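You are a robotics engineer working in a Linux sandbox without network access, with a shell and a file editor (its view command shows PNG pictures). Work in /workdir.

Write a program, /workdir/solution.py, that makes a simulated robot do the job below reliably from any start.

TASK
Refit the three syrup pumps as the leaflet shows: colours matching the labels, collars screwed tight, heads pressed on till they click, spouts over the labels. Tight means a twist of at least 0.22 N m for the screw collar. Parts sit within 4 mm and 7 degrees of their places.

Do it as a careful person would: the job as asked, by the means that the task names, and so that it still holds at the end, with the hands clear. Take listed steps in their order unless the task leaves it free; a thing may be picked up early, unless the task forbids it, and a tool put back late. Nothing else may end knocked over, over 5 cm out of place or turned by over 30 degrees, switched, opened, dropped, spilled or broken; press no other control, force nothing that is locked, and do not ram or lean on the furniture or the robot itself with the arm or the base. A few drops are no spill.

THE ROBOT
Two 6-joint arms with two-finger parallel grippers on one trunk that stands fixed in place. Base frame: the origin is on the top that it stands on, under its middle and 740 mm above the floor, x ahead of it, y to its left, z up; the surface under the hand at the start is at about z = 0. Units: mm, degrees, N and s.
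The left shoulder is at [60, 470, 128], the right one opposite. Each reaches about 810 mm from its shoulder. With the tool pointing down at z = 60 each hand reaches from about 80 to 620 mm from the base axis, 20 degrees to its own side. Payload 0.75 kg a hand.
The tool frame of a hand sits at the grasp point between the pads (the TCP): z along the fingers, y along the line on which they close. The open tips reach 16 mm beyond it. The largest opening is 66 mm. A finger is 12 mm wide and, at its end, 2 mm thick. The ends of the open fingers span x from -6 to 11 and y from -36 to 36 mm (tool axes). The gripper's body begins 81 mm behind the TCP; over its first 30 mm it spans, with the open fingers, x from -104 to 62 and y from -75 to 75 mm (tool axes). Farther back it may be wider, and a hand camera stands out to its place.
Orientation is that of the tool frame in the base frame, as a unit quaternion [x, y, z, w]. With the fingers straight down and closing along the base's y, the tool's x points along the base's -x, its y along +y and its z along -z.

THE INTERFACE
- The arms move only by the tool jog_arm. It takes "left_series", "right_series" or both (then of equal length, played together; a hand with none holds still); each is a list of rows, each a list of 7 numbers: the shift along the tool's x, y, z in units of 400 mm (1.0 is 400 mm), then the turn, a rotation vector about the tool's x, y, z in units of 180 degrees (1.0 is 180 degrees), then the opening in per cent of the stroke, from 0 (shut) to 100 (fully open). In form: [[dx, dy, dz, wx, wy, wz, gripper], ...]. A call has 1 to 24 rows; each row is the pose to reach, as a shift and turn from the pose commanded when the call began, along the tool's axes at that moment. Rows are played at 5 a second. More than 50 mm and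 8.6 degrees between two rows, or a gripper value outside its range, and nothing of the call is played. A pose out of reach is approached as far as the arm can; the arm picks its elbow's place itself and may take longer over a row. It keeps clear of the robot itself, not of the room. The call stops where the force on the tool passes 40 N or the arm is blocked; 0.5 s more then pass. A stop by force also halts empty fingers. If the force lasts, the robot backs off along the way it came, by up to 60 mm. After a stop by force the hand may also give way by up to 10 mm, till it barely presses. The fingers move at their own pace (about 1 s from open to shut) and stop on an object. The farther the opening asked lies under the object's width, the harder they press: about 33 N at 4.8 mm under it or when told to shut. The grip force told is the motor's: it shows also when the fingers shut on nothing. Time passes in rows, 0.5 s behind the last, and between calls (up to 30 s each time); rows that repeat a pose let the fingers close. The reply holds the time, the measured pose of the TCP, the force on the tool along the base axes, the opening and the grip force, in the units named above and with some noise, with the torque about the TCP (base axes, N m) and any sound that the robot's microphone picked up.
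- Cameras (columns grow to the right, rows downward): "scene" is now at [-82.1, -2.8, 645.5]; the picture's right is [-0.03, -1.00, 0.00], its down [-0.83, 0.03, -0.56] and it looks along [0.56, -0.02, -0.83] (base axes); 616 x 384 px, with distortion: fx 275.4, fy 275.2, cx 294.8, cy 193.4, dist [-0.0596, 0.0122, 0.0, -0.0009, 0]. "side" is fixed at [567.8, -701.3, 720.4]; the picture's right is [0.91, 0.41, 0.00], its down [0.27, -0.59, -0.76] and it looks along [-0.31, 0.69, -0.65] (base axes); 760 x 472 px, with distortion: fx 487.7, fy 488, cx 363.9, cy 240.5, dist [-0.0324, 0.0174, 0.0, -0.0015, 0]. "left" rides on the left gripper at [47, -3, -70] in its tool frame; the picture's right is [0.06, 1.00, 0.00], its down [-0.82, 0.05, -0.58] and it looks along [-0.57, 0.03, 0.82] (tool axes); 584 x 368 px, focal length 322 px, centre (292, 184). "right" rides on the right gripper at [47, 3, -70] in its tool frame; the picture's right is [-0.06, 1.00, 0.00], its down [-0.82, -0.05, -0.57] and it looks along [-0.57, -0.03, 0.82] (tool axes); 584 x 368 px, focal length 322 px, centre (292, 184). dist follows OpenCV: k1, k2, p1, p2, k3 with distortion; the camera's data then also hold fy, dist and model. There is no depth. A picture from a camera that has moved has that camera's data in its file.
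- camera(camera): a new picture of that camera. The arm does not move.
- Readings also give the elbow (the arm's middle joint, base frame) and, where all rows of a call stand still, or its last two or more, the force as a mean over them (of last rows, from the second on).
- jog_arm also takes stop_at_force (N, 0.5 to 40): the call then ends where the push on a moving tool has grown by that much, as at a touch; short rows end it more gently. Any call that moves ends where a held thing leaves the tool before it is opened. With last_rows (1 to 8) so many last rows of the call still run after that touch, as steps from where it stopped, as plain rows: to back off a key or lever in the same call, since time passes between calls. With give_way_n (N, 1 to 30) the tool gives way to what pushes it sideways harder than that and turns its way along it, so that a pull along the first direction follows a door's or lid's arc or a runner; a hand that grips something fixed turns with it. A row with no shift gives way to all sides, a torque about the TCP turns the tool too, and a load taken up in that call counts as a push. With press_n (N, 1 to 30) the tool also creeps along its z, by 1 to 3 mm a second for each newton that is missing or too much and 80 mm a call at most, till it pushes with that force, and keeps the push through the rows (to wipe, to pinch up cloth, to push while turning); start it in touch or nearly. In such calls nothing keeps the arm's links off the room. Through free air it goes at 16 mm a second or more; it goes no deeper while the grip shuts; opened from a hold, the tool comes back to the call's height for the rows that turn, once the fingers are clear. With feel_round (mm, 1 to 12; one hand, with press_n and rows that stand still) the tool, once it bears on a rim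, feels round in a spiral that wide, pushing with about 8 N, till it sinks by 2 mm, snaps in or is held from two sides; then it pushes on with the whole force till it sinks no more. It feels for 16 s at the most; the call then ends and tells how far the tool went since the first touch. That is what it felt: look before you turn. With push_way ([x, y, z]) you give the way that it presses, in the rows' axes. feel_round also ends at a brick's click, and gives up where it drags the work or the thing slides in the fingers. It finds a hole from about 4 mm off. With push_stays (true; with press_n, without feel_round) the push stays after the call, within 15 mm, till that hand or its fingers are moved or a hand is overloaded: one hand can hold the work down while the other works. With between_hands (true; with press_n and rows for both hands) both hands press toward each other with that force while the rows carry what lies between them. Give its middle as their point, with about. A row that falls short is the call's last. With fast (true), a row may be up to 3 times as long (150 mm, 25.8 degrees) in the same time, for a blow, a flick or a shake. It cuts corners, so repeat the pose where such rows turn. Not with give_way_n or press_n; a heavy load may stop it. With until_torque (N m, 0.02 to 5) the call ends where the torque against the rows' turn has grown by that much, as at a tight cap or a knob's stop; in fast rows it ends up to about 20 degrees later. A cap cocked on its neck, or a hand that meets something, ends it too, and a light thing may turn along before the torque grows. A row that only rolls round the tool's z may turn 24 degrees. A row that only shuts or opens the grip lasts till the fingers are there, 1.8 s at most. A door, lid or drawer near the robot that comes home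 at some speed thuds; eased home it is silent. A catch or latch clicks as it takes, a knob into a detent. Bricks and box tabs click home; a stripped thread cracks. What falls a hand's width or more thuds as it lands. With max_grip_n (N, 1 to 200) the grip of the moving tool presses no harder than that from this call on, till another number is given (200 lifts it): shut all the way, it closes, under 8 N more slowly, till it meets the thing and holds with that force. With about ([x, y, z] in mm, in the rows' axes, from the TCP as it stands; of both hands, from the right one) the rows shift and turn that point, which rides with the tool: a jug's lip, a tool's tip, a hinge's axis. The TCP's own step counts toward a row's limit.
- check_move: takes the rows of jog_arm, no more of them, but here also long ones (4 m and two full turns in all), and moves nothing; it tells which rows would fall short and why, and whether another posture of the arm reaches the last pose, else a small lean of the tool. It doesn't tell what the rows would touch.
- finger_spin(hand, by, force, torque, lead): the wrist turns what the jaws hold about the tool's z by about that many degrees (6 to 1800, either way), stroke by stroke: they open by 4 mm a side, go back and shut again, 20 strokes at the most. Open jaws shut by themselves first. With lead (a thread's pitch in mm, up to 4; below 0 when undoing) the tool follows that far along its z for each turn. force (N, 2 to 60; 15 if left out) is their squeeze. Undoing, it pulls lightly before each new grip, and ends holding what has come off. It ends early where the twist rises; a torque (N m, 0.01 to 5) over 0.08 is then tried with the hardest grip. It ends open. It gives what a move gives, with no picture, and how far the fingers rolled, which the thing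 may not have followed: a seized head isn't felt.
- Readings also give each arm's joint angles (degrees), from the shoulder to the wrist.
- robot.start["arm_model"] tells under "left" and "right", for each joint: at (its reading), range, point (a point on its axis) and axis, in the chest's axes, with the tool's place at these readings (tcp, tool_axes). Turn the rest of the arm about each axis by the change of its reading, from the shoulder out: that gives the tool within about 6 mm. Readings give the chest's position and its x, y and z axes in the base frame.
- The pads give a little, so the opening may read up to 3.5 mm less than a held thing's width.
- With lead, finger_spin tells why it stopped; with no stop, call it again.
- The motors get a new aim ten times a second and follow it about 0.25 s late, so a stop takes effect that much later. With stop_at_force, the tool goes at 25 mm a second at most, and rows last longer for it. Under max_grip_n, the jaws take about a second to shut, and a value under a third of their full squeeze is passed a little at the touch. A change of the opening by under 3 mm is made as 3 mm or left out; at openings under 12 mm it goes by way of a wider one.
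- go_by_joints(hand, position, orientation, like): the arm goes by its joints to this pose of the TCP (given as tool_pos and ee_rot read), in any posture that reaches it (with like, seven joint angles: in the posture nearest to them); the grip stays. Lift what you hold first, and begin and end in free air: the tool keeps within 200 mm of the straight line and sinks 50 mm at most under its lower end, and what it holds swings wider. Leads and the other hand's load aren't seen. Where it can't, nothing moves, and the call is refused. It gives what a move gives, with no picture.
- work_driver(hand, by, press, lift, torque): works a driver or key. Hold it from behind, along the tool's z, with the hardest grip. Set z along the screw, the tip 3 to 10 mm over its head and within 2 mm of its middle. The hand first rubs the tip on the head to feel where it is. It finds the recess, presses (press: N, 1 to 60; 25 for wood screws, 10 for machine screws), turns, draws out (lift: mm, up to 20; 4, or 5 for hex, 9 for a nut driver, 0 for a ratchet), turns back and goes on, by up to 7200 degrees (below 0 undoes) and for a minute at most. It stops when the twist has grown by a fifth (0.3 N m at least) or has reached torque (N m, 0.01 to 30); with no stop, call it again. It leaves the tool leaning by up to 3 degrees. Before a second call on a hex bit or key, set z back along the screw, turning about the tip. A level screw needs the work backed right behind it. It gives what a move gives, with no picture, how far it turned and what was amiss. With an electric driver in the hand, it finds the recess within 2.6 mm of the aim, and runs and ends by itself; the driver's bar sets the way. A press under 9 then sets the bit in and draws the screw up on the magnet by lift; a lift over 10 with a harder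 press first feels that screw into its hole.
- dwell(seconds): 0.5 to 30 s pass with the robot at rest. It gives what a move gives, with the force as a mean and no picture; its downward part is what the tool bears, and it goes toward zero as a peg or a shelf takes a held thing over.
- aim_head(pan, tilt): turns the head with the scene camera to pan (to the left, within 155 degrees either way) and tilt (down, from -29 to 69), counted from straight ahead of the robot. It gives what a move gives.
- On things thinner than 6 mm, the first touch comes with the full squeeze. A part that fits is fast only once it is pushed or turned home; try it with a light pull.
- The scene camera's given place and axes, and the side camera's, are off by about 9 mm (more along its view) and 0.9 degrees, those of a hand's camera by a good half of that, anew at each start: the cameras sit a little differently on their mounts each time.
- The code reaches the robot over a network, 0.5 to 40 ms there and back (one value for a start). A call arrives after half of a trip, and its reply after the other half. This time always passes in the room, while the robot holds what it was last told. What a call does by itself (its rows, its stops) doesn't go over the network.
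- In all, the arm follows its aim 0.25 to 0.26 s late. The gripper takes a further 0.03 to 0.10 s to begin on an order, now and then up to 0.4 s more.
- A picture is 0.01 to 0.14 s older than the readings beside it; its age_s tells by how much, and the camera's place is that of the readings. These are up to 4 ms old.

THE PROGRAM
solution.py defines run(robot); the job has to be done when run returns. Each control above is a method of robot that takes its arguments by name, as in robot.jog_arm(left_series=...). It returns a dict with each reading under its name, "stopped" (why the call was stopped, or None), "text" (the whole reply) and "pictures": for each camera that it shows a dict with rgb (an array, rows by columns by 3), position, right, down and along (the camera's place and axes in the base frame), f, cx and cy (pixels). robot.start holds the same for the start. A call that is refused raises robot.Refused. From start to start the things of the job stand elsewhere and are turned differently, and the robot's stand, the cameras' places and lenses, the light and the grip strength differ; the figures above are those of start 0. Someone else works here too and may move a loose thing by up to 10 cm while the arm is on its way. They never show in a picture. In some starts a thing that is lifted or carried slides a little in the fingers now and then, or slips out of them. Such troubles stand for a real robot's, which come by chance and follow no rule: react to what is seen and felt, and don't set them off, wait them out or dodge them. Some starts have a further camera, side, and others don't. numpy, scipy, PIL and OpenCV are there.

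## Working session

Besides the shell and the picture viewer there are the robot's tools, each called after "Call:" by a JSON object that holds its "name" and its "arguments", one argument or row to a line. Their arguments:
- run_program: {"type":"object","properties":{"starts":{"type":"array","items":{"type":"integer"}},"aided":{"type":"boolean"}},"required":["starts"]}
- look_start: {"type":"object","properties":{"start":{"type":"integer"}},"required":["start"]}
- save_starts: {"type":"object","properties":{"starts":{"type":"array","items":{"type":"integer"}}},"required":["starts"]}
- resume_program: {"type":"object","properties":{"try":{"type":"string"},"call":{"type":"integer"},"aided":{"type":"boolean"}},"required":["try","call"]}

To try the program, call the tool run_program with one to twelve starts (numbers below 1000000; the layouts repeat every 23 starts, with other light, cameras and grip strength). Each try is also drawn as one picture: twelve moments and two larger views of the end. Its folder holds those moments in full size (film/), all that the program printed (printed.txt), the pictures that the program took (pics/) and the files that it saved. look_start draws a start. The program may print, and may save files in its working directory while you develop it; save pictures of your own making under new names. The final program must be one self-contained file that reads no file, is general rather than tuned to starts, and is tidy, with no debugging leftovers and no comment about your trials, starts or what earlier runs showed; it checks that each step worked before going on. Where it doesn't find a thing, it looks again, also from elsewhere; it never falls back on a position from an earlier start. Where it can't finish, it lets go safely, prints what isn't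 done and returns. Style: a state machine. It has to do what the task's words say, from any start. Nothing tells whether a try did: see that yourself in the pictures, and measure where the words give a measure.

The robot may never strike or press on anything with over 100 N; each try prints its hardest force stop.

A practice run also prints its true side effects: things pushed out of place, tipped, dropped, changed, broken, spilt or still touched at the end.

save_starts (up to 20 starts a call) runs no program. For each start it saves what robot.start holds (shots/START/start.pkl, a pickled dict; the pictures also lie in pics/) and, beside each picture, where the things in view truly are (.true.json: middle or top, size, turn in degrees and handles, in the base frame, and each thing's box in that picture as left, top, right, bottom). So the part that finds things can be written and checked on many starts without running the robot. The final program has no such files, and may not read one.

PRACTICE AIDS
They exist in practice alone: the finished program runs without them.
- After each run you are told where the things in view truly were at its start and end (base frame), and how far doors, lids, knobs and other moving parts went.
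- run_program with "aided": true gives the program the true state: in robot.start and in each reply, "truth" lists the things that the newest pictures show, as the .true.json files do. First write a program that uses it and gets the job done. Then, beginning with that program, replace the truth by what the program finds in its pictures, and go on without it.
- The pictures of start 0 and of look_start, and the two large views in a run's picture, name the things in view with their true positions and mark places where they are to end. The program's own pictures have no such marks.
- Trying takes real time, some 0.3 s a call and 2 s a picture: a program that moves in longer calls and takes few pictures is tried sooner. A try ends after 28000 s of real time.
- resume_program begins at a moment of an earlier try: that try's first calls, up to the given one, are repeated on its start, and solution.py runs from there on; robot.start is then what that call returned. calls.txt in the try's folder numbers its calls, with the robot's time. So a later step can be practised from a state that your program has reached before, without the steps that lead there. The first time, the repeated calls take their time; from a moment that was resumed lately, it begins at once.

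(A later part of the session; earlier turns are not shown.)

```bash
cd /workdir && cat src/20_arm.py src/30_cell.py
```

```text
# ---------------------------------------------------------------- moving one arm

FRICTION = rad([0.20, 0.16, 0.48, 0.06, 0.16, 0.22])     # how far each joint trails its command
SHOULDER_FRICTION = rad([0, 0.0012, 0, 0, 0, 0])         # and how much farther for each mm of the wrist's reach
SAG = rad([0.0, 0.8, 0.6, 0.0, 0.0, 0.0])
COMPLIANCE = rad([0.22, 0.22, 0.22, 0.55, 0.55, 0.55]) / 1000     # per N mm
STROKE = 66.0
TUCKED = rad([0, -22, 88, 0, 112, 0])
SPREAD = 18.0                               # how much wider than a part the fingers open
AIM = unit(np.array([-0.39, 0.0, 0.92]))    # the hand camera's line of sight just past the fingertips


class Setback(Exception):
    """A step did not work out."""


class Arm:
    """One arm. Poses are true poses: the readings, corrected by what calibration has found."""

    def __init__(self, robot, side):
        self.robot, self.side = robot, side
        self.kin = Kinematics(robot.start, side)
        self.calibration = Calibration(self.kin)
        self.lead = np.zeros(6)
        self.opening = STROKE
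        self.held, self.width, self.load = None, 0.0, np.zeros((0, 3))
        self.shunned = []       # postures that have not worked out
        self.read(robot.start)
        self.lens = View(robot.start["pictures"][side])
        self.calibration.note_mount(self.joints, self.lens.pose)

    def read(self, reply):
        coarse = rad(np.array(reply[self.side + "_joint angles"])[JOINTS])
        jac = self.kin.jacobian(coarse)[:3]
        miss = np.array(reply[self.side + "_tool_pos"]) - self.kin.forward(coarse).at
        self.joints = coarse + np.linalg.solve(jac.T @ jac + np.eye(6) * 4e4, jac.T @ miss)
        self.gap = reply[self.side + "_finger_gap"]
        self.force = np.array(reply[self.side + "_wrist_force"])
        self.twist = -np.array(reply[self.side + "_torque"]) @ self.kin.forward(self.joints).axes[:, 2]
        self.stopped, self.text = reply.get("stopped"), reply.get("text", "")

    def pose(self):
        return self.calibration.tool(self.joints)

    def solve(self, tool):
        q = self.kin.inverse(self.calibration.base.inverse() * tool)
        if q is None or self.kin.margin(q - self.calibration.offsets) < rad(1.5):
            return None
        return q - self.calibration.offsets

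    def body(self, q, gap, loaded=True):
        """The balls of the hand with its load, of the forearm, and of the upper arm."""
        tcp, axes, (shoulder, _, elbow, wrist, _, _), joint_axes = self.kin.frames(q + self.calibration.offsets)
        load = Pose(tcp, axes)(self.load if loaded else self.load[:0])
        hand = np.vstack([hand_balls(Pose(tcp, axes), gap), np.c_[load, np.ones(len(load))]])
        crook = shoulder + rot_of(-joint_axes[1] * np.arctan2(UPPER_ARM[0], UPPER_ARM[2])) @ unit(elbow - shoulder) * 300
        parts = hand, balls(elbow, wrist, 32, 7), balls(shoulder, crook, (45, 32), 7)
        return [np.c_[self.calibration.base(part[:, :3]), part[:, 3]] for part in parts]

    def mounted(self, view, tool, gap):
        """The view as this hand's camera has it from a tool pose, with the fingers in its way."""
        view.tool, view.pose, view.clear = tool, tool * self.calibration.mount, np.ones_like(view.clear)
        hide_fingers(view, tool, gap)
        return view

    def look(self):
        view = View(self.robot.camera(camera=self.side)["pictures"][self.side])
        view.arm, view.reported = self, view.pose
        self.calibration.note_mount(self.joints, view.reported)
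        return self.mounted(view, self.calibration.tool(self.calibration.joints_of(view.reported, self.joints)), self.gap)

    def outlook(self):
        """What the camera can see past the fingers and their load, in the tool frame."""
        view = self.mounted(copy.copy(self.lens), Pose(), max(self.gap, self.opening))
        view.hide(self.load)
        return view

    def friction(self, q):
        return FRICTION + SHOULDER_FRICTION * norm((self.kin.frames(q)[2][3] - self.kin.shoulder)[:2])

    def jog(self, rows, **options):
        rows = [[*row, 100 * self.opening / STROKE] for row in np.array(rows, float).tolist()]
        self.read(self.robot.jog_arm(**{self.side + "_series": rows}, **options))

    def play(self, path, pressing=False, **options):
        """One call through a list of joint vectors, each joint led by its friction."""
        command = self.joints + self.lead - SAG
        into = self.kin.forward(command).inverse()
        rows, last, before = [], self.joints, self.joints
        lead = np.clip(self.lead, -self.friction(last), self.friction(last))
        for q in path:
            moving = abs(q - last) > rad(0.025)
            lead, last = np.where(moving, self.friction(q) * np.sign(q - last), lead), np.where(moving, q, last)
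            for between in self.spaced(command, [q + lead - SAG], 48, 8.3):
                step = into * self.kin.forward(between)
                rows.append([*(step.at / 400), *(vec_of(step.axes) / np.pi)])
            command = q + lead - SAG
        self.jog(rows, **options)
        behind, friction = command + SAG - self.joints, self.friction(self.joints)
        if self.stopped:
            self.lead = np.zeros(6)
        elif pressing:
            self.lead = behind
        else:
            sliding = (self.joints - before) * np.sign(lead) > rad(0.12)
            self.lead = np.where(sliding, lead, np.clip(behind, -friction, friction))

    def spaced(self, start, corners, length, turn=6.0):
        """The joint-space path through the corners, cut into steps of this length and turn at most."""
        path = []
        for a, b in zip([start] + corners[:-1], corners):
            moves = [self.kin.jacobian(a + (b - a) * s) @ (b - a) for s in np.linspace(0, 1, 2 + int(4 * norm(b - a)))]
            count = int(max(max(norm(move[:3]) / length, norm(move[3:]) / rad(turn)) for move in moves)) + 1
            path += [a + (b - a) * (k + 1) / count for k in range(count)]
        return path

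    def follow(self, path):
        for k in range(0, len(path), 19):
            self.play(path[k:k + 19] + path[k:k + 19][-1:])
            if "left the tool" in self.text:
                raise Setback(f"the {self.side} hand lost its load")
            if self.stopped or "out of reach" in self.text:
                self.shunned += [self.joints, path[-1]]
                raise Setback(f"the {self.side} arm didn't get there: {self.stopped or 'out of reach'}")

    def line(self, tool, step):
        """Joint vectors along the straight line to a tool pose."""
        start = self.pose()
        twist = start.twist_to(tool)
        count = int(max(norm(twist[:3]) / step, norm(twist[3:]) / rad(5))) + 1
        path = [self.solve(start.moved(twist * (k + 1) / count)) for k in range(count)]
        if any(q is None for q in path) or abs(np.diff([self.joints] + path, axis=0)).max() > rad(45):
            raise Setback(f"the {self.side} arm can't reach along a line")
        return path

    def glide(self, tool, step=10.0):
        self.follow(self.line(tool, step))

    def land(self, tool, point=PAD, tolerance=1.0):
        """Glide slowly, and again while a point of the tool is off its place."""
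        for _ in range(3):
            self.glide(tool, 4)
            if norm((tool(point) - self.pose()(point)) * [1, 1, 0.4]) < tolerance:
                return

    def probe(self, tool, force):
        """Glide until a touch with this force; tells whether there was one."""
        path = self.line(tool, 5)
        for k in range(0, len(path), 20):
            self.play(path[k:k + 20], stop_at_force=force)
            if self.stopped:
                return True
        return False

    def press(self, point, force):
        """Press straight down with a point of the tool, which is in touch; then ease off. Tells whether it clicked."""
        q = self.joints
        bend = COMPLIANCE * (self.kin.jacobian(q + self.calibration.offsets, point)[:3].T @ (-force * UP))
        self.play([q + bend * share for share in (0.2, 0.4, 0.6, 0.8, 1, 1, 1)], pressing=True)
        heard = self.text
        self.play([self.joints] * 2)
        return any(sound in heard + self.text for sound in ("snap", "click"))

    def roll(self, by, sink=0.0, step=8.0, **options):
        """Turn about the tool's z by some degrees, while sinking along it."""
        count = int(abs(by) / step) + 1
        shares = np.r_[np.arange(1, count + 1) / count, 1]
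        self.jog(np.outer(shares, [0, 0, sink / 400, 0, 0, by / 180]), **options)
        self.lead[5] = self.friction(self.joints)[5] * np.sign(by) * self.kin.signs[5]

    def rolled(self):
        return deg(self.joints[5] * self.kin.signs[5])

    def grip(self, opening):
        """Move the fingers alone."""
        self.opening, before = opening, self.joints
        self.jog(np.zeros((3, 6)))
        self.lead = self.lead + before - self.joints

    def close_on(self, width):
        """Shut the fingers; tells whether they have met something of this width."""
        self.width = width
        self.grip(0)
        return self.holds()

    def holds(self):
        return -4.5 < self.gap - self.width < 3.5 and self.gap > 2

    def hold(self, kind, pose):
        """Record the pose in the tool frame of the part that is held."""
        self.held, self.load = pose, pose(kind.shape.skin)

    def let_go(self):
        self.held, self.load = None, self.load[:0]
        if self.opening < self.gap + 5:
            self.grip(min(max(self.gap, self.width) + SPREAD, STROKE))


# ---------------------------------------------------------------- both arms about the station

def best_of(choices, cost):
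    """The least cost and its choice; (inf, None) if there is no finite one."""
    return min([(np.inf, None)] + [(cost(choice), choice) for choice in choices], key=lambda pair: pair[0])


class Cell:
    """Both arms, the station and other obstacles, and ways between these."""

    def __init__(self, robot):
        self.robot = robot
        self.arms = [Arm(robot, side) for side in ("left", "right")]
        self.obstacles, self.leaflet = Obstacles(), Obstacles()
        self.obstacles.put("table", block(Pose(), 5000, -100, 0))
        self.obstacles.put("robot", post((0, 0), 52, 75), *[post(arm.kin.shoulder, 104, 22) for arm in self.arms])
        self.parked = {arm: np.vstack([MAST_BALLS, *arm.body(TUCKED, STROKE)]) for arm in self.arms}
        self.station = None
        self.fitted = {colour: [NECK] for colour in COLOURS}
        self.head_mount = Pose()
        self.random = np.random.default_rng(0)

    def other(self, arm):
        return self.arms[arm is self.arms[0]]

    def clearances(self, arm, q, gap, spared=(), loaded=True, others=None):
        """The arm's distances from the obstacles and the robot, and that from where a leaflet may stand."""
        hand, forearm, upper = arm.body(q, gap, loaded)
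        moving = np.vstack([hand, forearm])
        everything = np.vstack([moving, upper])
        own = np.vstack([upper, balls(arm.kin.shoulder * [1, 1, 0.2], arm.kin.shoulder * [1, 1, 0.7], 62, 3)])
        return (np.r_[self.obstacles.gaps(moving, spared), ball_gap(hand, own) - 44,
                      ball_gap(moving, self.parked[self.other(arm)] if others is None else others),
                      2 * (SIDE_WALLS - abs(everything[:, 1]) - everything[:, 3]).min()],
                self.leaflet.gaps(hand)[0] if self.station else np.inf)

    def unease(self, arm, tool, gap, spared=(), least=0.0, loaded=False):
        """How awkward a tool pose is; infinite if it is out of reach or collides."""
        q = arm.solve(tool)
        if q is None:
            return np.inf
        clearances, leaflet = self.clearances(arm, q, gap, spared, loaded)
        if clearances.min() < least:
            return np.inf
        return (np.sum(np.maximum(0, least + 20 - clearances) ** 2) / 100 + max(0, 10 - leaflet) / 15
                + max(0, 8 - deg(arm.kin.margin(q))) / 3 + max(0, 45 - deg(q[2])) / 10
                + (q[3] / rad(35)) ** 2 + (q[5] / rad(130)) ** 2
                + sum(4 * np.exp(-(norm(q - shunned) / rad(30)) ** 2) for shunned in arm.shunned))

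    def travel(self, arm, goal, margin=15.0):
        """Go to a posture through free air, by the first way that is clear."""
        other, gap = self.other(arm), max(arm.gap, arm.opening)
        others = np.vstack([MAST_BALLS, *other.body(other.joints, max(other.gap, other.opening))])

        def slack(q):
            clearances, leaflet = self.clearances(arm, q, gap, others=others)
            return np.r_[clearances, leaflet + margin]

        def tucked(q, share):
            return q + (TUCKED - q) * [0, 1, 1, 1, 1, 0] * share

        def free(vias):
            path = arm.spaced(arm.joints, vias + [goal], 12)
            for k in self.random.permutation(len(path)):
                near = [gaps - 1.5 + 0.15 * 12 * steps for gaps, steps in zip(ends, (k + 1, len(path) - 1 - k))]
                if (slack(path[k]) < np.minimum(np.minimum(*near), margin)).any():
                    return False
            return True

        ends = slack(arm.joints), slack(goal)
        ways = [[tucked(arm.joints + (goal - arm.joints) * at, share) for at in places] for share, places in (
            (0, ()), (0.15, (0.5,)), (0.15, (0, 1)), (0.3, (0.5,)), (0.3, (0, 1)), (0.6, (0, 1)), (1, (0, 1)))]
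        for attempt in range(300):
            vias = ways[attempt] if attempt < len(ways) else [
                tucked(q, self.random.random()) + self.random.normal(0, 0.2, 6) for q in (arm.joints, goal)]
            if all(arm.kin.margin(q) > rad(2) for q in vias) and free(vias):
                return arm.follow(arm.spaced(arm.joints, vias + [goal], 36))
        raise Setback(f"the {arm.side} arm has no free way")

    def park(self, arm):
        if abs(arm.joints - TUCKED).max() > rad(5):
            self.travel(arm, TUCKED)

    def go(self, arm, tool, alone=True):
        """Bring the tool to a pose; unless both are needed, with the other arm out of the way."""
        q = arm.solve(tool)
        if q is None:
            raise Setback(f"the {arm.side} arm can't reach")
        if alone:
            self.park(self.other(arm))
        self.travel(arm, q)

    def withdraw(self, arm):
        """Rise until the hand and its load are clear of everything."""
        for height in range(0, 140, 10):
            q = arm.solve(raised(arm.pose(), height))
            if q is not None and self.clearances(arm, q, arm.gap)[0].min() > 12:
                return arm.glide(raised(arm.pose(), height), 6) if height else None

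    def viewpoint(self, arm, target, distance, axes):
        """The tool pose from which the camera has the target before it at this distance."""
        return Pose(target - axes @ (AIM * distance + arm.calibration.mount.at), axes)

    def look_at(self, points, distance, beginning=35.0, unlike=()):
        """A picture of these points, by the arm that sees them best and from another side than some other views.
        None if there is no such viewpoint. What is as near to the points as beginning doesn't count as hiding them."""
        def cost(choice):
            arm, tool = choice
            unease = self.unease(arm, tool, STROKE, least=12)
            if unease == np.inf:
                return unease
            eye = tool(arm.calibration.mount.at)
            shown = self.obstacles.in_sight(eye, points, beginning) & outlooks[arm].showing(tool.inverse()(points))
            alike = [ramp(unit(eye - target) @ unit(view.pose.at - target), 0.7, 1) for view in unlike]
            return (unease + 15 * (1 - shown.mean()) + 10 * sum(alike) + 0.5 * abs(arm.solve(tool) - arm.joints).max()
                    if shown.mean() > 0.3 else np.inf)

        target = points.mean(0)
        outlooks = {arm: arm.mounted(copy.copy(arm.lens), Pose(), STROKE) for arm in self.arms}
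        _, choice = best_of([(arm, self.viewpoint(arm, target, distance, tool_down(rad(yaw), rad(tilt))))
                             for arm in self.arms for yaw in range(0, 360, 20) for tilt in (-15, 0, 20)], cost)
        if choice:
            arm, tool = choice
            arm.opening = STROKE
            self.go(arm, tool)
            return arm.look()

    def scene_view(self):
        for arm in self.arms:
            self.park(arm)
        view = View(self.robot.camera(camera="scene")["pictures"]["scene"])
        view.pose = view.pose * self.head_mount
        for arm in self.arms:
            view.hide_balls(np.vstack(arm.body(arm.joints, STROKE)))
        return view

    def find_station(self):
        """Look for the station with the head camera, in other directions too if need be."""
        for pan in (None, 0, 45, -45):
            if pan is not None:
                self.robot.aim_head(pan=pan, tilt=55)
            view = self.scene_view()
            finds = [scan(view, station_shape, turned(Pose(place), 180, 5), grid(25, 5))
                     for place in peaks(view, "green", STATION_TOP, DISC_RADIUS, 3)]
            score, pose = max(finds, key=lambda find: find[0], default=(0, None))
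            if score > 0.3:
                return self.set_station(Fit([view], station_shape, pose, freedom((10, 10, 0), (0, 0, 5)), (4, 3, 2)).pose)
        raise Setback("the station is nowhere to be seen")

    def track_station(self, view):
        """Correct the station's place from a hand's view; tells whether it is still about there."""
        view = view.fork()
        for colour, kinds in self.fitted.items():
            for kind in kinds:
                skin = self.seat(colour, kind.seat)(kind.shape.skin)
                view.hide(skin[skin[:, 2] >= STATION_TOP - 2])
        _, pose = scan(view, station_shape, [Pose(self.station.at * [1, 1, 0], self.station.axes)], grid(9, 1.5))
        fit = Fit([view], station_shape, pose, freedom((3, 3, 1), (0, 0, 1)), (5, 3, 2, 2))
        note("station", fit.count, fit.quality, self.station.twist_to(fit.pose) * [1, 1, 1, 0, 0, 57.3])
        if fit.count > 30 and fit.quality > 0.3:
            self.set_station(fit.pose)
            return True
        return False

    def set_station(self, pose):
        self.station = pose
        self.obstacles.put("station", block(pose, STATION_HALF + 3, -100, STATION_TOP))
        self.leaflet.put("leaflet", block(pose * Pose([215, -50, 130], rot_y(rad(-60))), (160, 280), -999, 0))
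        for colour, kinds in self.fitted.items():
            self.obstacles.put(colour, *[one for kind in kinds for one in blocks_of(kind, self.seat(colour, kind.seat))])

    def seat(self, colour, height):
        """A part's pose on a pump, with its foot at this height and its x over the label."""
        return self.station * Pose(NECKS[colour] + height * UP, rot_z(np.pi))

    def calibration_postures(self, arm, count):
        """Postures that see the station, as unlike each other as may be; the first one sees it from afar."""
        heading = bearing(self.station.at - arm.kin.shoulder)
        choices = []
        for _ in range(600):
            y, yaw, tilt, lean, roll, distance = self.random.uniform([-70, -60, -5, -10, -45, 170], [70, 60, 35, 10, 45, 290])
            axes = tool_down(heading + rad(yaw), rad(tilt)) @ rot_of([rad(lean), 0, 0]) @ rot_z(rad(roll))
            tool = self.viewpoint(arm, self.station([0, y, NECK_TOP]), distance, axes)
            q = arm.solve(tool)
            if q is not None and arm.kin.margin(q) > rad(4):
                clearances, leaflet = self.clearances(arm, q, STROKE)
                if clearances.min() > 45 and leaflet > 0:
                    choices.append((q, distance - abs(y)))
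        if len(choices) < count:
            raise Setback(f"the {arm.side} arm can't look at the station")
        postures = np.array([q for q, _ in choices])
        chosen = [int(np.argmax([overview for _, overview in choices]))]
        while len(chosen) < count:
            apart = norm((postures[:, None] - postures[chosen]) / postures.std(0), axis=2).min(1)
            chosen.append(int(np.argmax(apart)))
        order = chosen[:1]
        while len(order) < count:
            order.append(min(set(chosen) - set(order), key=lambda k: abs(postures[k] - postures[order[-1]]).max()))
        return postures[order]

    def calibrate(self, arm):
        """Learn how far the arm and its camera are from their readings, from many views of the station."""
        calibration, pictures = arm.calibration, []
        self.park(self.other(arm))
        for q in self.calibration_postures(arm, 14):
            self.travel(arm, q, 40)
            view = arm.look()
            view.clear[:] = 1
            pictures.append(view.rgb)
            fit = Fit([view], bare_station_shape, coarse_station(view, self.station, 90), freedom(30, 8), (12, 8, 5, 3, 2, 2))
            if fit.count > 120 and fit.quality > 0.4:
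                calibration.sightings.append((view.reported, arm.joints, *calibration.sighting(view, fit)))
                calibration.solve(self.station)
        if len(calibration.sightings) < 8:
            raise Setback(f"the {arm.side} camera doesn't see the station well enough")
        view.develop(np.quantile(pictures, 0.7, axis=0))
        view.pose = calibration.mount
        fit = Fit([view], finger_shape(arm.gap), Pose(), freedom(3, 1))
        if fit.quality > 0.6:
            calibration.fingers = calibration.sighting(view, fit)
        rest = calibration.solve(self.station)
        note("calibrated", arm.side, len(calibration.sightings), fit.quality, rest, deg(calibration.offsets))

    def anchor(self):
        """Put the station where the two calibrated arms say that it stands, and set the head camera right by it."""
        seen = [arm.calibration.base(arm.kin.shoulder) for arm in self.arms]
        true = [arm.kin.shoulder for arm in self.arms]
        turn = rot_z(wrap(bearing(true[0] - true[1]) - bearing(seen[0] - seen[1])))
        self.set_station(Pose((np.mean(true, 0) - turn @ np.mean(seen, 0)) * [1, 1, 0], turn) * self.station)
        for arm in self.arms:
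            arm.calibration.solve(self.station)
        view = self.scene_view()
        fit = Fit([view], bare_station_shape, coarse_station(view, self.station, 20), freedom(10, 1), (5, 3, 2, 2))
        if fit.quality > 0.3:
            self.head_mount = self.head_mount * view.pose.inverse() * self.station * fit.pose.inverse() * view.pose
        note("anchored", self.station.at, deg(bearing(self.station.axes[:, 0])), fit.quality)
```

```bash
cd /workdir && cat src/34_stock.py src/40_plan.py
```

```text
# ---------------------------------------------------------------- finding the parts

LOOSE_KINDS = (COLLAR, *HEADS.values())
NEAR = 450.0        # from farther off, a camera doesn't make out what a holder holds


class Thing:
    """A part that has been seen, in a holder or loose."""

    def __init__(self, kind, pose, holder=None):
        self.kind, self.pose, self.holder = kind, pose, holder
        self.shape = kind.stored if holder else kind.shape

    def middle(self):
        return self.pose(self.kind.shape.height / 2 * UP)


def sighted(view, thing, span, turn=0):
    """Look for a standing thing within a span and a turn of its pose: the outline's score, and its fit."""
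    step = max(1.5, norm(thing.pose.at - view.pose.at) / 300)
    guesses = turned(thing.pose, turn, max(turn / 12, 7.5)) if thing.shape.spout else [thing.pose]
    score, pose = scan(view, thing.shape, guesses, grid(span, step))
    return score, Fit([view], thing.shape, pose, freedom((3, 3, thing.kind.depth_spread), (0, 0, 5)), (4, 3, 2))


def in_hand(view, kind, pose):
    """Look for a held part, which may have slid along its axis or tipped between the pads: a score, and its fit."""
    view = copy.copy(view)
    view.clear = np.ones_like(view.clear)
    side, up = view.tool.axes[:, 1], pose.axes[:, 2]
    across = unit(np.cross(side, up))
    axes = np.array([across, np.cross(up, across), up])
    pivot, tilts = Pose(pose(kind.grip * UP)), np.arange(-15, 15.1, 1.5)
    guesses = [pivot * Pose(axes=rot_of(side * rad(tilt))) * pivot.inverse() * pose for tilt in tilts]
    shifts = np.array(list(itertools.product(np.arange(-3, 3.1, 0.5), (-0.5, 0, 0.5), np.arange(-14, 14.1, 0.7))))
    tolls = (0.015 * shifts[:, 0] ** 2 + 0.008 * np.hypot(2, tilts[:, None])
             + 0.02 / kind.depth_spread ** 0.5 * np.log1p(shifts[:, 2] ** 2))
    score, pose = scan(view, kind.shape, guesses, shifts @ axes, kind.cue, tolls)
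    spread = freedom((0.5, 0.3, kind.depth_spread), (0.5, 1.5, 3), axes.T, kind.grip * up)
    return score, Fit([view], kind.shape, pose, spread, (3, 2, 2))


class Stock:
    """The holders and parts that have been seen; each is an obstacle, too."""

    def __init__(self, cell):
        self.cell = cell
        self.holders = {}
        self.things = []
        self.mirages = []

    def of(self, kind):
        return [thing for thing in self.things if thing.kind is kind]

    def add(self, thing):
        for old in [old for old in self.things if norm(old.middle() - thing.middle()) < 22]:
            self.drop(old)
        self.things.append(thing)
        self.cell.obstacles.put(thing, *blocks_of(thing.kind, thing.pose))

    def drop(self, thing):
        if thing in self.things:
            self.things.remove(thing)
            self.cell.obstacles.put(thing)

    def put_holder(self, holder, pose):
        """Record where a holder stands; if that is a new place, what it holds has to be looked at again."""
        old = self.holders.get(holder)
        if old and (norm(old.at - pose.at) > 10 or abs(old.axes[:, 0] @ pose.axes[:, 1]) > 0.1):
            self.empty(holder)
        self.holders[holder] = pose
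        low, high = holder.shape.low, holder.shape.high
        self.cell.obstacles.put(holder, *[block(pose * Pose((a + b) / 2), (b - a)[:2] / 2, -100, (b - a)[2] / 2)
                                          for a, b in zip(low, high)])

    def empty(self, holder):
        for thing in [thing for thing in self.things if thing.holder is holder]:
            self.drop(thing)

    def track_holder(self, view, holder):
        """Tells whether a holder is still about where it was."""
        _, pose = scan(view, holder.shape, turned(self.holders[holder], 4, 2), grid(8, 2))
        fit = Fit([view], holder.shape, pose, freedom((3, 3, 1), (0, 0, 2)), (5, 3, 2))
        note("holder", holder.name, fit.count, fit.quality, fit.pose.at - self.holders[holder].at)
        return fit.quality > 0.25

    def note(self, view):
        """Take in all that a view shows."""
        cell = self.cell
        view.hide_balls(np.vstack([MAST_BALLS, [0, 0, 30, 55]] + [np.r_[arm.kin.shoulder[:2], 40, 75] for arm in cell.arms]))
        view.hide(cell.station(np.array(list(itertools.product(*zip(-STATION_HALF - 3, STATION_HALF + 3), (0, NECK_TOP))))))
        for colour, kinds in cell.fitted.items():
            for kind in kinds:
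                view.hide(cell.seat(colour, kind.seat)(1.1 * kind.shape.skin))
        self.note_holders(view)
        for holder, pose in self.holders.items():
            if norm(pose.at - view.pose.at) < NEAR:
                self.note_slots(view, holder, pose)
        self.note_loose(view)

    def note_holders(self, view):
        finds = {holder: [scan(view, holder.shape, turned(Pose(place), 90, 6), grid(45, 5))
                          for place in peaks(view, "blue", holder.top * 0.6, 60, 3)] + [(0.0, None)]
                 for holder in (STAND, BOARD)}
        pairs = [pair for pair in itertools.product(*finds.values())
                 if not (pair[0][1] and pair[1][1]) or norm(pair[0][1].at - pair[1][1].at) > 95]
        for holder, (score, pose) in zip(finds, max(pairs, key=lambda pair: sum(max(find[0], 0.4) for find in pair))):
            if score > 0.4:
                fit = Fit([view], holder.shape, pose, freedom((5, 5, 1), (0, 0, 4)), (6, 4, 3, 2))
                note("see", holder.name, score, fit.quality, fit.pose.at, deg(bearing(fit.pose.axes[:, 0])))
                if fit.quality > 0.4:
                    self.put_holder(holder, fit.pose)

    def note_slots(self, view, holder, pose):
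        best = {}
        for place, kind in holder.slots:
            thing = Thing(kind, Pose(pose.at * [1, 1, 0], pose.axes) * Pose(place), holder)
            score, thing.pose = scan(view, thing.shape, [thing.pose], grid(4, 1))
            best[place[:2]] = max(best.get(place[:2], (0, None)), (score, thing), key=lambda find: find[0])
        note("slots", [(thing and thing.kind.name, round(float(score), 2)) for score, thing in best.values()])
        for score, thing in best.values():
            if score > 0.4:
                self.add(thing)

    def note_loose(self, view):
        far = view.pose.at[2] > NEAR
        for thing in list(self.things):
            if thing.holder:
                view.hide(thing.pose(thing.kind.shape.skin * 1.2))
        for kind in LOOSE_KINDS:
            finds = []
            for place in peaks(view, kind.shape.tone, kind.shape.height / 2, kind.shape.radii.max(), 6):
                if not (far and any(kind is k and norm(place - at)[()] < 25 for k, at in self.mirages)):
                    score, fit = sighted(view, Thing(kind, Pose(place)), 12, 180)
                    if score > 0.3:
                        note("see", kind.name, score, fit.quality, fit.pose.at, deg(bearing(fit.pose.axes[:, 0])))
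                    if score > 0.45 and fit.quality > 0.35:
                        finds.append((score, Thing(kind, fit.pose)))
            for _, thing in sorted(finds, key=lambda find: find[0])[-3 if kind is COLLAR else -1:]:
                for old in self.of(kind) if kind is not COLLAR else ():
                    self.drop(old)
                self.add(thing)

    def views(self, kind, around):
        """Ever more views in which a kind of part may be found: from the head, of its holder, and of the whole table."""
        yield self.cell.scene_view()
        targets = [(pose(np.array([place for place, _ in holder.slots]) + 35 * UP + (holder is STAND) * 60 * UP), distance)
                   for distance in (230, 280) for holder, pose in self.holders.items() if kind in holder.kinds]
        places = [np.array([[x, y, 10.0]]) for x in (40, 190, 340, 490) for y in range(-480, 481, 160)]
        targets += [(place, 300) for place in sorted(places, key=lambda place: norm(place - around))]
        for points, distance in targets:
            looked = self.cell.look_at(points, distance)
            if looked:
                yield looked[1]


# ---------------------------------------------------------------- choosing a grasp

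APPROACH = 45.0     # how far behind a grasp the hand stops to look
HOVER = 14.0        # how far over its entry a part is brought through free air
SPREAD = 18.0       # how much wider than a part the fingers open
TURNS = rad(np.arange(-180, 180, 10))
SPOUT_TURNS = [turn for turn in TURNS if abs(np.sin(turn)) < 0.66]


class Berth:
    """Where a part is let go, how far above that it first meets something, and the obstacles that it may touch there."""

    def __init__(self, pose, lead_in, spared=()):
        self.pose, self.lead_in, self.spared = pose, lead_in, spared


def grasp_pose(kind, pose, turn, pitch):
    axes = pose.axes @ tool_down(turn, pitch)
    return Pose(pose(kind.grip * UP) - axes @ PAD, axes)


def summed(costs):
    """The sum of costs that are worked out one by one, up to the first infinite one."""
    total = 0.0
    for cost in costs:
        total += cost
        if total == np.inf:
            break
    return total


def pick_cost(cell, arm, thing, tool):
    return summed(cell.unease(arm, pose, thing.kind.width + SPREAD, (thing,))
                  for pose in (tool, raised(tool, thing.kind.lift), backed(tool, APPROACH)))


def place_cost(cell, arm, kind, berth, tool):
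    return summed(cell.unease(arm, pose, kind.width + SPREAD, berth.spared)
                  for pose in (raised(tool, berth.lead_in + HOVER + 5), tool, backed(tool, APPROACH)))


def plan_move(cell, thing, berth):
    """The easiest way to bring a thing to a berth with one grasp: its cost, and the arm, turn and pitch."""
    kind, best = thing.kind, (np.inf, None)

    def pick(turn):
        return pick_cost(cell, arm, thing, grasp_pose(kind, thing.pose, turn, pitch))

    def place(turn):
        return place_cost(cell, arm, kind, berth, grasp_pose(kind, berth.pose, turn, pitch))

    for pitch, arm in itertools.product(rad(np.arange(0, 45, 5)), cell.arms):
        toll = (pitch / rad(18)) ** 2
        if toll > best[0]:
            break
        if kind.shape.spout:
            cost, turn = best_of(SPOUT_TURNS, lambda turn: summed(step(turn) for step in (place, pick)))
        else:
            cost, turn = best_of(TURNS, pick)
            cost += best_of(TURNS, place)[0] if cost + toll < best[0] else 0
        if cost + toll < best[0]:
            best = (cost + toll, (arm, turn, pitch))
    return best


def plan_relay(cell, thing, berth):
    """A free spot on the table by way of which a thing can go to a berth in two moves: the cost, and the spot."""
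    def cost(spot):
        return summed(plan_move(cell, start, end)[0] for start, end in (
            (thing, spot), (Thing(thing.kind, spot.pose), berth)))

    places = [np.array([x, y, 0.0]) for x in range(80, 420, 30) for y in range(-240, 241, 30)]
    places = [place for place in places
              if cell.obstacles.gaps(np.array([[*place[:2], 20, 0]]), ("table", thing)).min() > 58
              and cell.leaflet.gaps(np.array([[*place[:2], 20, 0]]))[0] > 40]
    places.sort(key=lambda place: abs(place[1] - (berth.pose.at[1] + thing.pose.at[1]) / 4) + 0.3 * abs(place[0] - 200))
    return best_of([Berth(Pose(place, berth.pose.axes), 0, (thing,)) for place in places[:12:2]], cost)
```

```bash
cd /workdir && cat src/50_machine.py
```

```text
# ---------------------------------------------------------------- the job

JOBS = [(kind[colour] if isinstance(kind, dict) else kind, colour)
        for kind in (BARREL, SPRING, PLUNGERS, COLLAR, HEADS) for colour in COLOURS]
SETBACKS = 10       # as many are put up with for one part
NUDGES = 1.6 * np.array([(0, 0), (0, 0), (-1, 0), (1, 0), (0, 1), (0, -1), (-2, 0), (2, 0)])
TIGHT = 0.36        # as read: the twist that is asked for, the wrist's friction, and a margin
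THREAD_PITCH = 3.0
WRIST_RANGE = 163.0


class Refit:
    """The state machine. Each state does and checks one thing, and returns the next state."""

    def __init__(self, robot):
        self.robot = robot
        self.cell = Cell(robot)
        self.stock = Stock(self.cell)
        self.jobs = list(JOBS)
        self.ready = False
        self.arm = self.cell.arms[0]
        self.thing = self.held = self.spot = self.spin = self.seen = None
        self.begin_job()

    def begin_job(self):
        self.setbacks = self.refusals = 0
        self.aside = np.zeros(3)
        self.on_pump = self.fast = False
        for arm in self.cell.arms:
            arm.shunned = []
        self.last_seen = self.thing.pose.at if self.thing else np.array([235.0, 0, 0])

    def run(self, state):
        while state:
            try:
                enter(self, state)
                state = state()
            except (Setback, self.robot.Refused) as setback:
                print(f"{state.__name__}: {setback}")
                self.setbacks += 1
                state = self.recover if self.setbacks < SETBACKS else self.give_up

    @property
    def kind(self):
        return self.jobs[0][0]

    @property
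    def colour(self):
        return self.jobs[0][1]

    def berth(self):
        kind = self.kind
        pose = Pose(self.aside) * self.cell.seat(self.colour, kind.release)
        return self.spot or Berth(pose, kind.entry - kind.release, (self.colour,))

    # States

    def prepare(self):
        self.cell.find_station()
        for arm in self.cell.arms:
            self.cell.calibrate(arm)
        self.cell.anchor()
        self.ready = True
        return self.choose

    def choose(self):
        """Pick a part, an arm and a grasp for the next job."""
        if not self.jobs:
            return self.finish
        self.spot = None
        if not self.stock.of(self.kind):
            return self.search
        plans = {thing: plan_move(self.cell, thing, self.berth()) for thing in self.stock.of(self.kind)}
        cost, self.thing = best_of(plans, lambda thing: plans[thing][0])
        self.thing = self.thing or next(iter(plans))
        if cost > 25 and self.kind in LOOSE_KINDS:
            detour, spot = plan_relay(self.cell, self.thing, self.berth())
            if detour + 8 < cost:
                self.spot = spot
                plans[self.thing] = plan_move(self.cell, self.thing, spot)
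        if not plans[self.thing][1]:
            self.stock.drop(self.thing)
            raise Setback(f"no grasp for the {self.kind.name}")
        self.arm, self.turn, self.pitch = plans[self.thing][1]
        note("plan", self.kind.name, self.colour, self.thing.pose.at, plans[self.thing][0], self.arm.side,
             deg(self.turn), deg(self.pitch), self.spot and self.spot.pose.at)
        return self.approach

    def search(self):
        for view in self.stock.views(self.kind, self.last_seen):
            self.stock.note(view)
            if self.stock.of(self.kind):
                return self.choose
        self.setbacks += SETBACKS // 2
        raise Setback(f"no {self.kind.name} is to be seen")

    def approach(self):
        """Go near the part, see where exactly it is, and bring the open fingers round it."""
        arm, thing, kind = self.arm, self.thing, self.kind
        arm.opening = kind.width + SPREAD
        self.last_seen = thing.pose.at
        self.cell.go(arm, backed(grasp_pose(kind, thing.pose, self.turn, self.pitch), APPROACH))
        first = arm.look()
        score, fit = sighted(first, thing, 15, 30)
        note("first", score, fit.quality, thing.pose.twist_to(fit.pose) * [1, 1, 1, 0, 0, 57.3])
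        if thing.holder and not self.stock.track_holder(first, thing.holder):
            self.stock.empty(thing.holder)
            raise Setback(f"the {thing.holder.name} has been moved")
        if score < 0.3 or fit.quality < 0.35:
            self.stock.drop(thing)
            self.stock.mirages.append((kind, thing.pose.at))
            self.stock.note(first)
            raise Setback(f"the {kind.name} isn't where it was")
        thing.pose = fit.pose
        self.stock.add(thing)
        if pick_cost(self.cell, arm, thing, grasp_pose(kind, thing.pose, self.turn, self.pitch)) == np.inf:
            raise Setback(f"the {kind.name} needs another grasp")
        arm.glide(backed(grasp_pose(kind, thing.pose, self.turn, self.pitch), 15))
        second = arm.look()
        spread = freedom((2, 2, kind.depth_spread), (0, 0, 4))
        fit = Fit([second], thing.shape, thing.pose, spread, (4, 3, 2))
        note("second", fit.quality, thing.pose.twist_to(fit.pose) * [1, 1, 1, 0, 0, 57.3])
        if fit.quality < 0.25:
            raise Setback(f"the {kind.name} has moved")
        thing.pose = Fit([first, second], thing.shape, fit.pose, spread, (3, 2)).pose
        arm.land(grasp_pose(kind, thing.pose, self.turn, self.pitch), tolerance=1.6)
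        return self.grasp

    def grasp(self):
        arm, thing, kind = self.arm, self.thing, self.kind
        arm.grip(0)
        note("gripped", arm.gap, arm.force)
        self.need_hold()
        held = arm.pose().inverse() * thing.pose
        self.hold(Pose([0, -held(kind.grip * UP)[1], 0]) * held)
        self.stock.drop(thing)
        self.refusals = 0
        arm.glide(raised(arm.pose(), kind.lift), 8)
        self.need_hold()
        return self.carry

    def carry(self):
        """Bring the part beside its berth, and see from there how the station stands."""
        arm, berth = self.arm, self.berth()
        _, self.spin = best_of([0.0] if self.kind.shape.spout else TURNS, lambda spin: place_cost(
            self.cell, arm, self.kind, berth, spun(berth.pose, spin) * self.held.inverse()))
        if self.spin is None:
            self.refusals += 3
            raise Setback(f"the {self.kind.name} can't be brought to its place in this grasp")
        if not self.spot:
            self.cell.go(arm, self.lookout())
            self.need_hold()
            view = arm.look()
            self.see_held(view)
            if not self.cell.track_station(view):
                self.cell.find_station()
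                raise Setback("the station has been moved")
            self.see_mouth(view)
        return self.insert

    def insert(self):
        """Lower the part into its berth; where it catches, lift it and try a little aside."""
        arm = self.arm
        self.cell.go(arm, raised(self.letting_go(), self.berth().lead_in + HOVER))
        for nudge in NUDGES:
            self.need_hold()
            view = arm.look()
            self.see_held(view)
            self.see_mouth(view)
            tool, lead_in = self.letting_go(), self.berth().lead_in
            tool.at += unit(tool.axes[:, :2].T * [1, 1, 0]).T @ nudge
            self.on_pump = not self.spot
            arm.land(raised(tool, lead_in + 4), self.held.at)
            note("mouth", (arm.pose() * self.held).at - self.berth().pose.at - lead_in * UP, self.aside)
            if self.press_on(tool) if self.kind.shape.spout and not self.spot else self.lower(tool, lead_in):
                return self.release
            arm.glide(raised(tool, lead_in + HOVER), 6)
        self.refusals += 1
        raise Setback(f"the {self.kind.name} doesn't go in")

    def release(self):
        arm = self.arm
        self.let_go()
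        arm.glide(backed(arm.pose(), APPROACH))
        if not self.spot:
            return self.check
        self.stock.add(Thing(self.kind, spun(self.spot.pose, self.spin), self.thing.holder))
        return self.choose

    def check(self):
        """Look at the pump: is the part on it, and how does it sit?"""
        kind, arm = self.kind, self.arm
        top = self.cell.seat(self.colour, kind.seat)(kind.shape.skin[-8:])
        view = arm.look() if arm.outlook().shows(arm.pose().inverse()(top)) > 0.7 else None
        self.seen = self.on_the_pump(view) if view else None
        if not self.seen:
            looked = self.cell.look_at(top, 140)
            if looked:
                self.arm, view = looked
                self.seen = self.on_the_pump(view)
        if not self.seen:
            self.on_pump = self.fast = False
            raise Setback(f"the {kind.name} isn't on the {self.colour} pump")
        off = self.cell.seat(self.colour, kind.seat).twist_to(self.seen)
        note("sits", off * [1, 1, 1, 0, 0, 57.3])
        if kind is COLLAR and not self.fast:
            return self.screw
        if kind.shape.spout and abs(off[5]) > rad(4):
            return self.turn_spout
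        if kind.shape.spout and not self.fast:
            return self.press_top
        self.cell.fitted[self.colour].append(kind)
        self.cell.set_station(self.cell.station)
        self.jobs.pop(0)
        self.begin_job()
        return self.choose

    def screw(self):
        """Run the collar down, stroke by stroke, and tighten it."""
        cell, opening = self.cell, 58.0
        _, arm = best_of(cell.arms, lambda arm: summed(
            cell.unease(arm, self.on_axis(arm, height, roll), opening, (self.colour,))
            for height in (120, 200) for roll in range(-150, 151, 60)))
        if not arm:
            raise Setback("neither arm stands upright over the collar")
        self.arm, arm.opening = arm, opening
        cell.go(arm, self.on_axis(arm, 200, -WRIST_RANGE))
        if not cell.track_station(arm.look()):
            cell.find_station()
            raise Setback("the station has been moved")
        turned_by = 0.0
        while turned_by < 1600:
            arm.glide(self.on_axis(arm, 124, -WRIST_RANGE)) if turned_by == 0 else None
            arm.land(self.on_axis(arm, 120, -WRIST_RANGE), PAD * UP, 1.2)
            arm.grip(0)
            note("stroke", turned_by, arm.gap, arm.pose()(PAD * UP) - cell.seat(self.colour, 0).at, arm.force)
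            if arm.gap < 2 * COLLAR.shape.radii[0] - 5:
                raise Setback("the fingers don't hold the collar")
            start = arm.rolled()
            while arm.rolled() < WRIST_RANGE - 12 and not self.fast:
                before, by = arm.rolled(), min(WRIST_RANGE - arm.rolled(), 170)
                arm.roll(by, by / 360 * THREAD_PITCH, until_torque=0.12)
                note("turned", arm.rolled(), arm.force, arm.twist, arm.stopped)
                self.fast = bool(arm.stopped) and self.tighten()
                if arm.rolled() < before + 3:
                    break
            turned_by += max(arm.rolled() - start, 100)
            arm.grip(opening if self.fast else 52)
            if self.fast:
                arm.glide(raised(arm.pose(), 80))
                return self.check
            arm.roll(-WRIST_RANGE - arm.rolled(), step=23)
        raise Setback("the collar doesn't get tight")

    def turn_spout(self):
        """Grip the head on its pump, and turn its spout over the label."""
        kind = self.kind
        thing = Thing(kind, self.seen)
        berth = Berth(self.cell.seat(self.colour, self.seen.at[2]), 0, (self.colour,))
        _, plan = plan_move(self.cell, thing, berth)
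        if not plan:
            raise Setback("no grasp for turning the spout")
        self.setbacks += 1
        self.arm, turn, pitch = plan
        arm, tool = self.arm, grasp_pose(kind, self.seen, turn, pitch)
        arm.opening = kind.width + SPREAD
        self.cell.go(arm, backed(tool, APPROACH))
        arm.land(tool)
        arm.grip(0)
        self.need_hold()
        arm.glide(berth.pose * self.seen.inverse() * arm.pose(), 2)
        self.let_go()
        arm.glide(backed(arm.pose(), APPROACH))
        return self.check

    def press_top(self):
        """Press the head on with the shut fingertips."""
        tip, top = PAD + 5 * UP, self.seen(self.kind.shape.height * UP)
        _, choice = best_of([(arm, Pose(top - axes @ tip, axes)) for arm in self.cell.arms
                             for axes in (tool_down(yaw) for yaw in TURNS)], lambda choice: summed(
            self.cell.unease(choice[0], raised(choice[1], height), 0, (self.colour,)) for height in (0, APPROACH)))
        if not choice:
            raise Setback("neither arm stands upright over the head")
        self.arm, tool = choice
        arm = self.arm
        arm.opening = 0.0
        self.cell.go(arm, raised(tool, 25))
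        arm.land(raised(tool, 6), tip)
        arm.probe(raised(tool, -5), 6)
        self.fast = any(arm.press(tip, force) for force in (18, 25, 32))
        arm.opening = self.kind.width + SPREAD
        arm.glide(raised(tool, 30))
        if not self.fast:
            raise Setback("the head doesn't click")
        return self.check

    def recover(self):
        """Get clear, and go on from what is true now."""
        if not self.ready:
            return self.prepare
        arm = self.arm
        arm.grip(arm.opening)
        if self.held and self.holds():
            self.cell.withdraw(arm)
            if self.refusals >= 2:
                self.spot = Berth(self.thing.pose, self.kind.lift - 15, (self.thing.holder,))
            return self.carry
        self.let_go()
        self.cell.withdraw(arm)
        return self.check if self.on_pump else self.choose

    def give_up(self):
        """Put back what is in the hand, and stop."""
        try:
            if self.held and self.holds():
                self.cell.withdraw(self.arm)
                tool = self.thing.pose * self.held.inverse()
                self.cell.go(self.arm, raised(tool, self.kind.lift))
                self.arm.probe(tool, 8)
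        except (Setback, self.robot.Refused) as setback:
            print(f"give_up: {setback}")
        return self.finish

    def finish(self):
        for arm in (self.arm, self.cell.other(self.arm)):
            try:
                arm.load = arm.load[:0]
                if arm.opening < arm.gap + 5:
                    arm.grip(min(arm.gap + SPREAD, STROKE))
                self.cell.withdraw(arm)
                self.cell.park(arm)
            except (Setback, self.robot.Refused) as setback:
                print(f"finish: {setback}")
        print("Not done: " + ", ".join(f"{kind.name} ({colour} pump)" for kind, colour in self.jobs)
              if self.jobs else "All three pumps are refitted.")

    # What the states share

    def holds(self):
        return -4.5 < self.arm.gap - self.kind.width < 3.5

    def need_hold(self):
        if not self.holds():
            raise Setback(f"the {self.kind.name} isn't between the fingers")

    def let_go(self):
        arm = self.arm
        self.held, arm.load = None, arm.load[:0]
        if arm.opening < arm.gap + 5:
            arm.grip(min(max(arm.gap, self.kind.width) + SPREAD, STROKE))

    def letting_go(self):
        """The tool pose at which the held part is in its berth."""
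        return spun(self.berth().pose, self.spin) * self.held.inverse()

    def lookout(self):
        """A tool pose beside the berth, from which the camera sees the pump's disc past the held part."""
        arm, outlook = self.arm, self.arm.outlook()
        hover = raised(self.letting_go(), self.berth().lead_in + HOVER + 5)
        disc = self.cell.seat(self.colour, STATION_TOP)(circle_edge(0 * UP, DISC_RADIUS + 4, 24)[:, 0])
        side = unit(hover.axes[:, 1] * [1, 1, 0])
        ways = np.array([np.cross(side, UP), side, UP])
        shifts = np.array(list(itertools.product((-90, -60, -30, 0, 30, 60, 90), (-60, -40, 40, 60), (0, 25, 50)))) @ ways
        _, tool = best_of([Pose(hover.at + shift, hover.axes) for shift in shifts], lambda tool: (
            10 * (1 - outlook.shows(tool.inverse()(disc))) + norm(tool.at - hover.at) / 50
            + 0.3 * self.cell.unease(arm, tool, arm.gap, least=12, loaded=True)))
        return tool or hover

    def lower(self, tool, lead_in):
        """Feel the way past the entry, and then on to the berth; tells whether the part got there."""
        arm = self.arm
        stages = [(lead_in - 7, 4.2)] * int(lead_in > 10 and self.kind is not COLLAR) + [(-2, np.clip(0.6 * lead_in, 5.5, 10))]
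        for height, slack in stages:
            arm.probe(raised(tool, height), 10)
            self.need_hold()
            note("in", height, (arm.pose() * self.held).at - self.berth().pose.at, arm.force, arm.stopped and "STOP")
            if (arm.pose() * self.held).at[2] > self.berth().pose.at[2] + height + slack:
                return False
        return True

    def press_on(self, tool):
        """Set the head on its plunger and press; tells whether it clicked."""
        arm = self.arm
        arm.probe(raised(tool, -4), 10)
        note("in", (arm.pose() * self.held).at - self.berth().pose.at, arm.force, arm.stopped and "STOP")
        for force in (15, 20):
            self.need_hold()
            self.fast = arm.press(PAD, force)
            note("pressed", force, self.fast, (arm.pose() * self.held).at - self.berth().pose.at, arm.gap)
            if self.fast:
                arm.press(PAD, 10)
                break
        return self.fast

    def see_held(self, view):
        """Correct the held part's pose, should it have slid in the fingers; then hide it in the view."""
        score, fit = in_hand(view, self.kind, view.tool * self.held)
        twist = (view.tool * self.held).twist_to(fit.pose)
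        note("held", score, fit.quality, twist[:3] @ view.tool.axes, deg(twist[3:] @ view.tool.axes))
        if score > 0.3:
            self.hold(view.tool.inverse() * fit.pose)
        view.hide(view.tool(self.arm.load))

    def hold(self, pose):
        self.held, self.arm.load = pose, pose(self.kind.shape.skin)

    def see_mouth(self, view):
        """Find how far aside of its place that stands which the part has to go into or onto."""
        guide = {BARREL: NECK, HEADS[self.colour]: PLUNGERS[self.colour]}.get(self.kind, BARREL)
        seat = self.cell.seat(self.colour, guide.seat)
        score, pose = scan(view, guide.seated, [seat], grid(3, 0.5), by_grain)
        fit = Fit([view], guide.seated, pose, freedom((1, 1, 0.3), 0), (3, 2, 2))
        note("guide", score, fit.count, fit.quality, fit.pose.at - seat.at)
        if score > 0.4 and fit.count > 35 and not self.spot:
            self.aside = (fit.pose.at - seat.at) * [1, 1, 0]

    def on_the_pump(self, view):
        """The pose of the job's part on its pump, or None if the view doesn't show it there."""
        kind = self.kind
        self.cell.track_station(view)
        seat = self.cell.seat(self.colour, kind.seat)
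        if kind is SPRING:
            return seat
        guesses = turned(seat, 45, 3) if kind.shape.spout else [seat]
        shifts = np.array(list(itertools.product((-1, 0, 1), (-1, 0, 1), np.arange(-6, 20, 0.7))))
        score, pose = scan(view, kind.seated, guesses, shifts, by_grain)
        fit = Fit([view], kind.seated, pose, freedom((0.7, 0.7, 1), (0, 0, 3)), (3, 2, 2))
        note("on pump", score, fit.count, fit.quality)
        return fit.pose

    def on_axis(self, arm, height, roll):
        """The tool upright on the pump's axis, with its pads at a height and its wrist rolled by some degrees."""
        tool = Pose(self.cell.seat(self.colour, height + PAD[2]).at, tool_down(0))
        q = arm.kin.inverse(arm.calibration.base.inverse() * tool)
        return tool if q is None else spun(tool, rad(roll) - (q - arm.calibration.offsets)[5] * arm.kin.signs[5])

    def tighten(self):
        """Creep on from a rise of the twist; tells whether it has come to be tight."""
        arm, firm = self.arm, 0
        for step in range(16):
            if arm.rolled() > WRIST_RANGE + 6:
                break
            arm.roll(0.2 if firm else 0.8 if arm.twist > 0.2 else 1.5)
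            note("creep", arm.rolled(), arm.twist)
            firm = firm + 1 if arm.twist > TIGHT else 0
            if firm == 2:
                return True
            if step >= 4 and arm.twist < 0.12:
                break
        return False


def run(robot):
    refit = Refit(robot)
    refit.run(refit.prepare)
```

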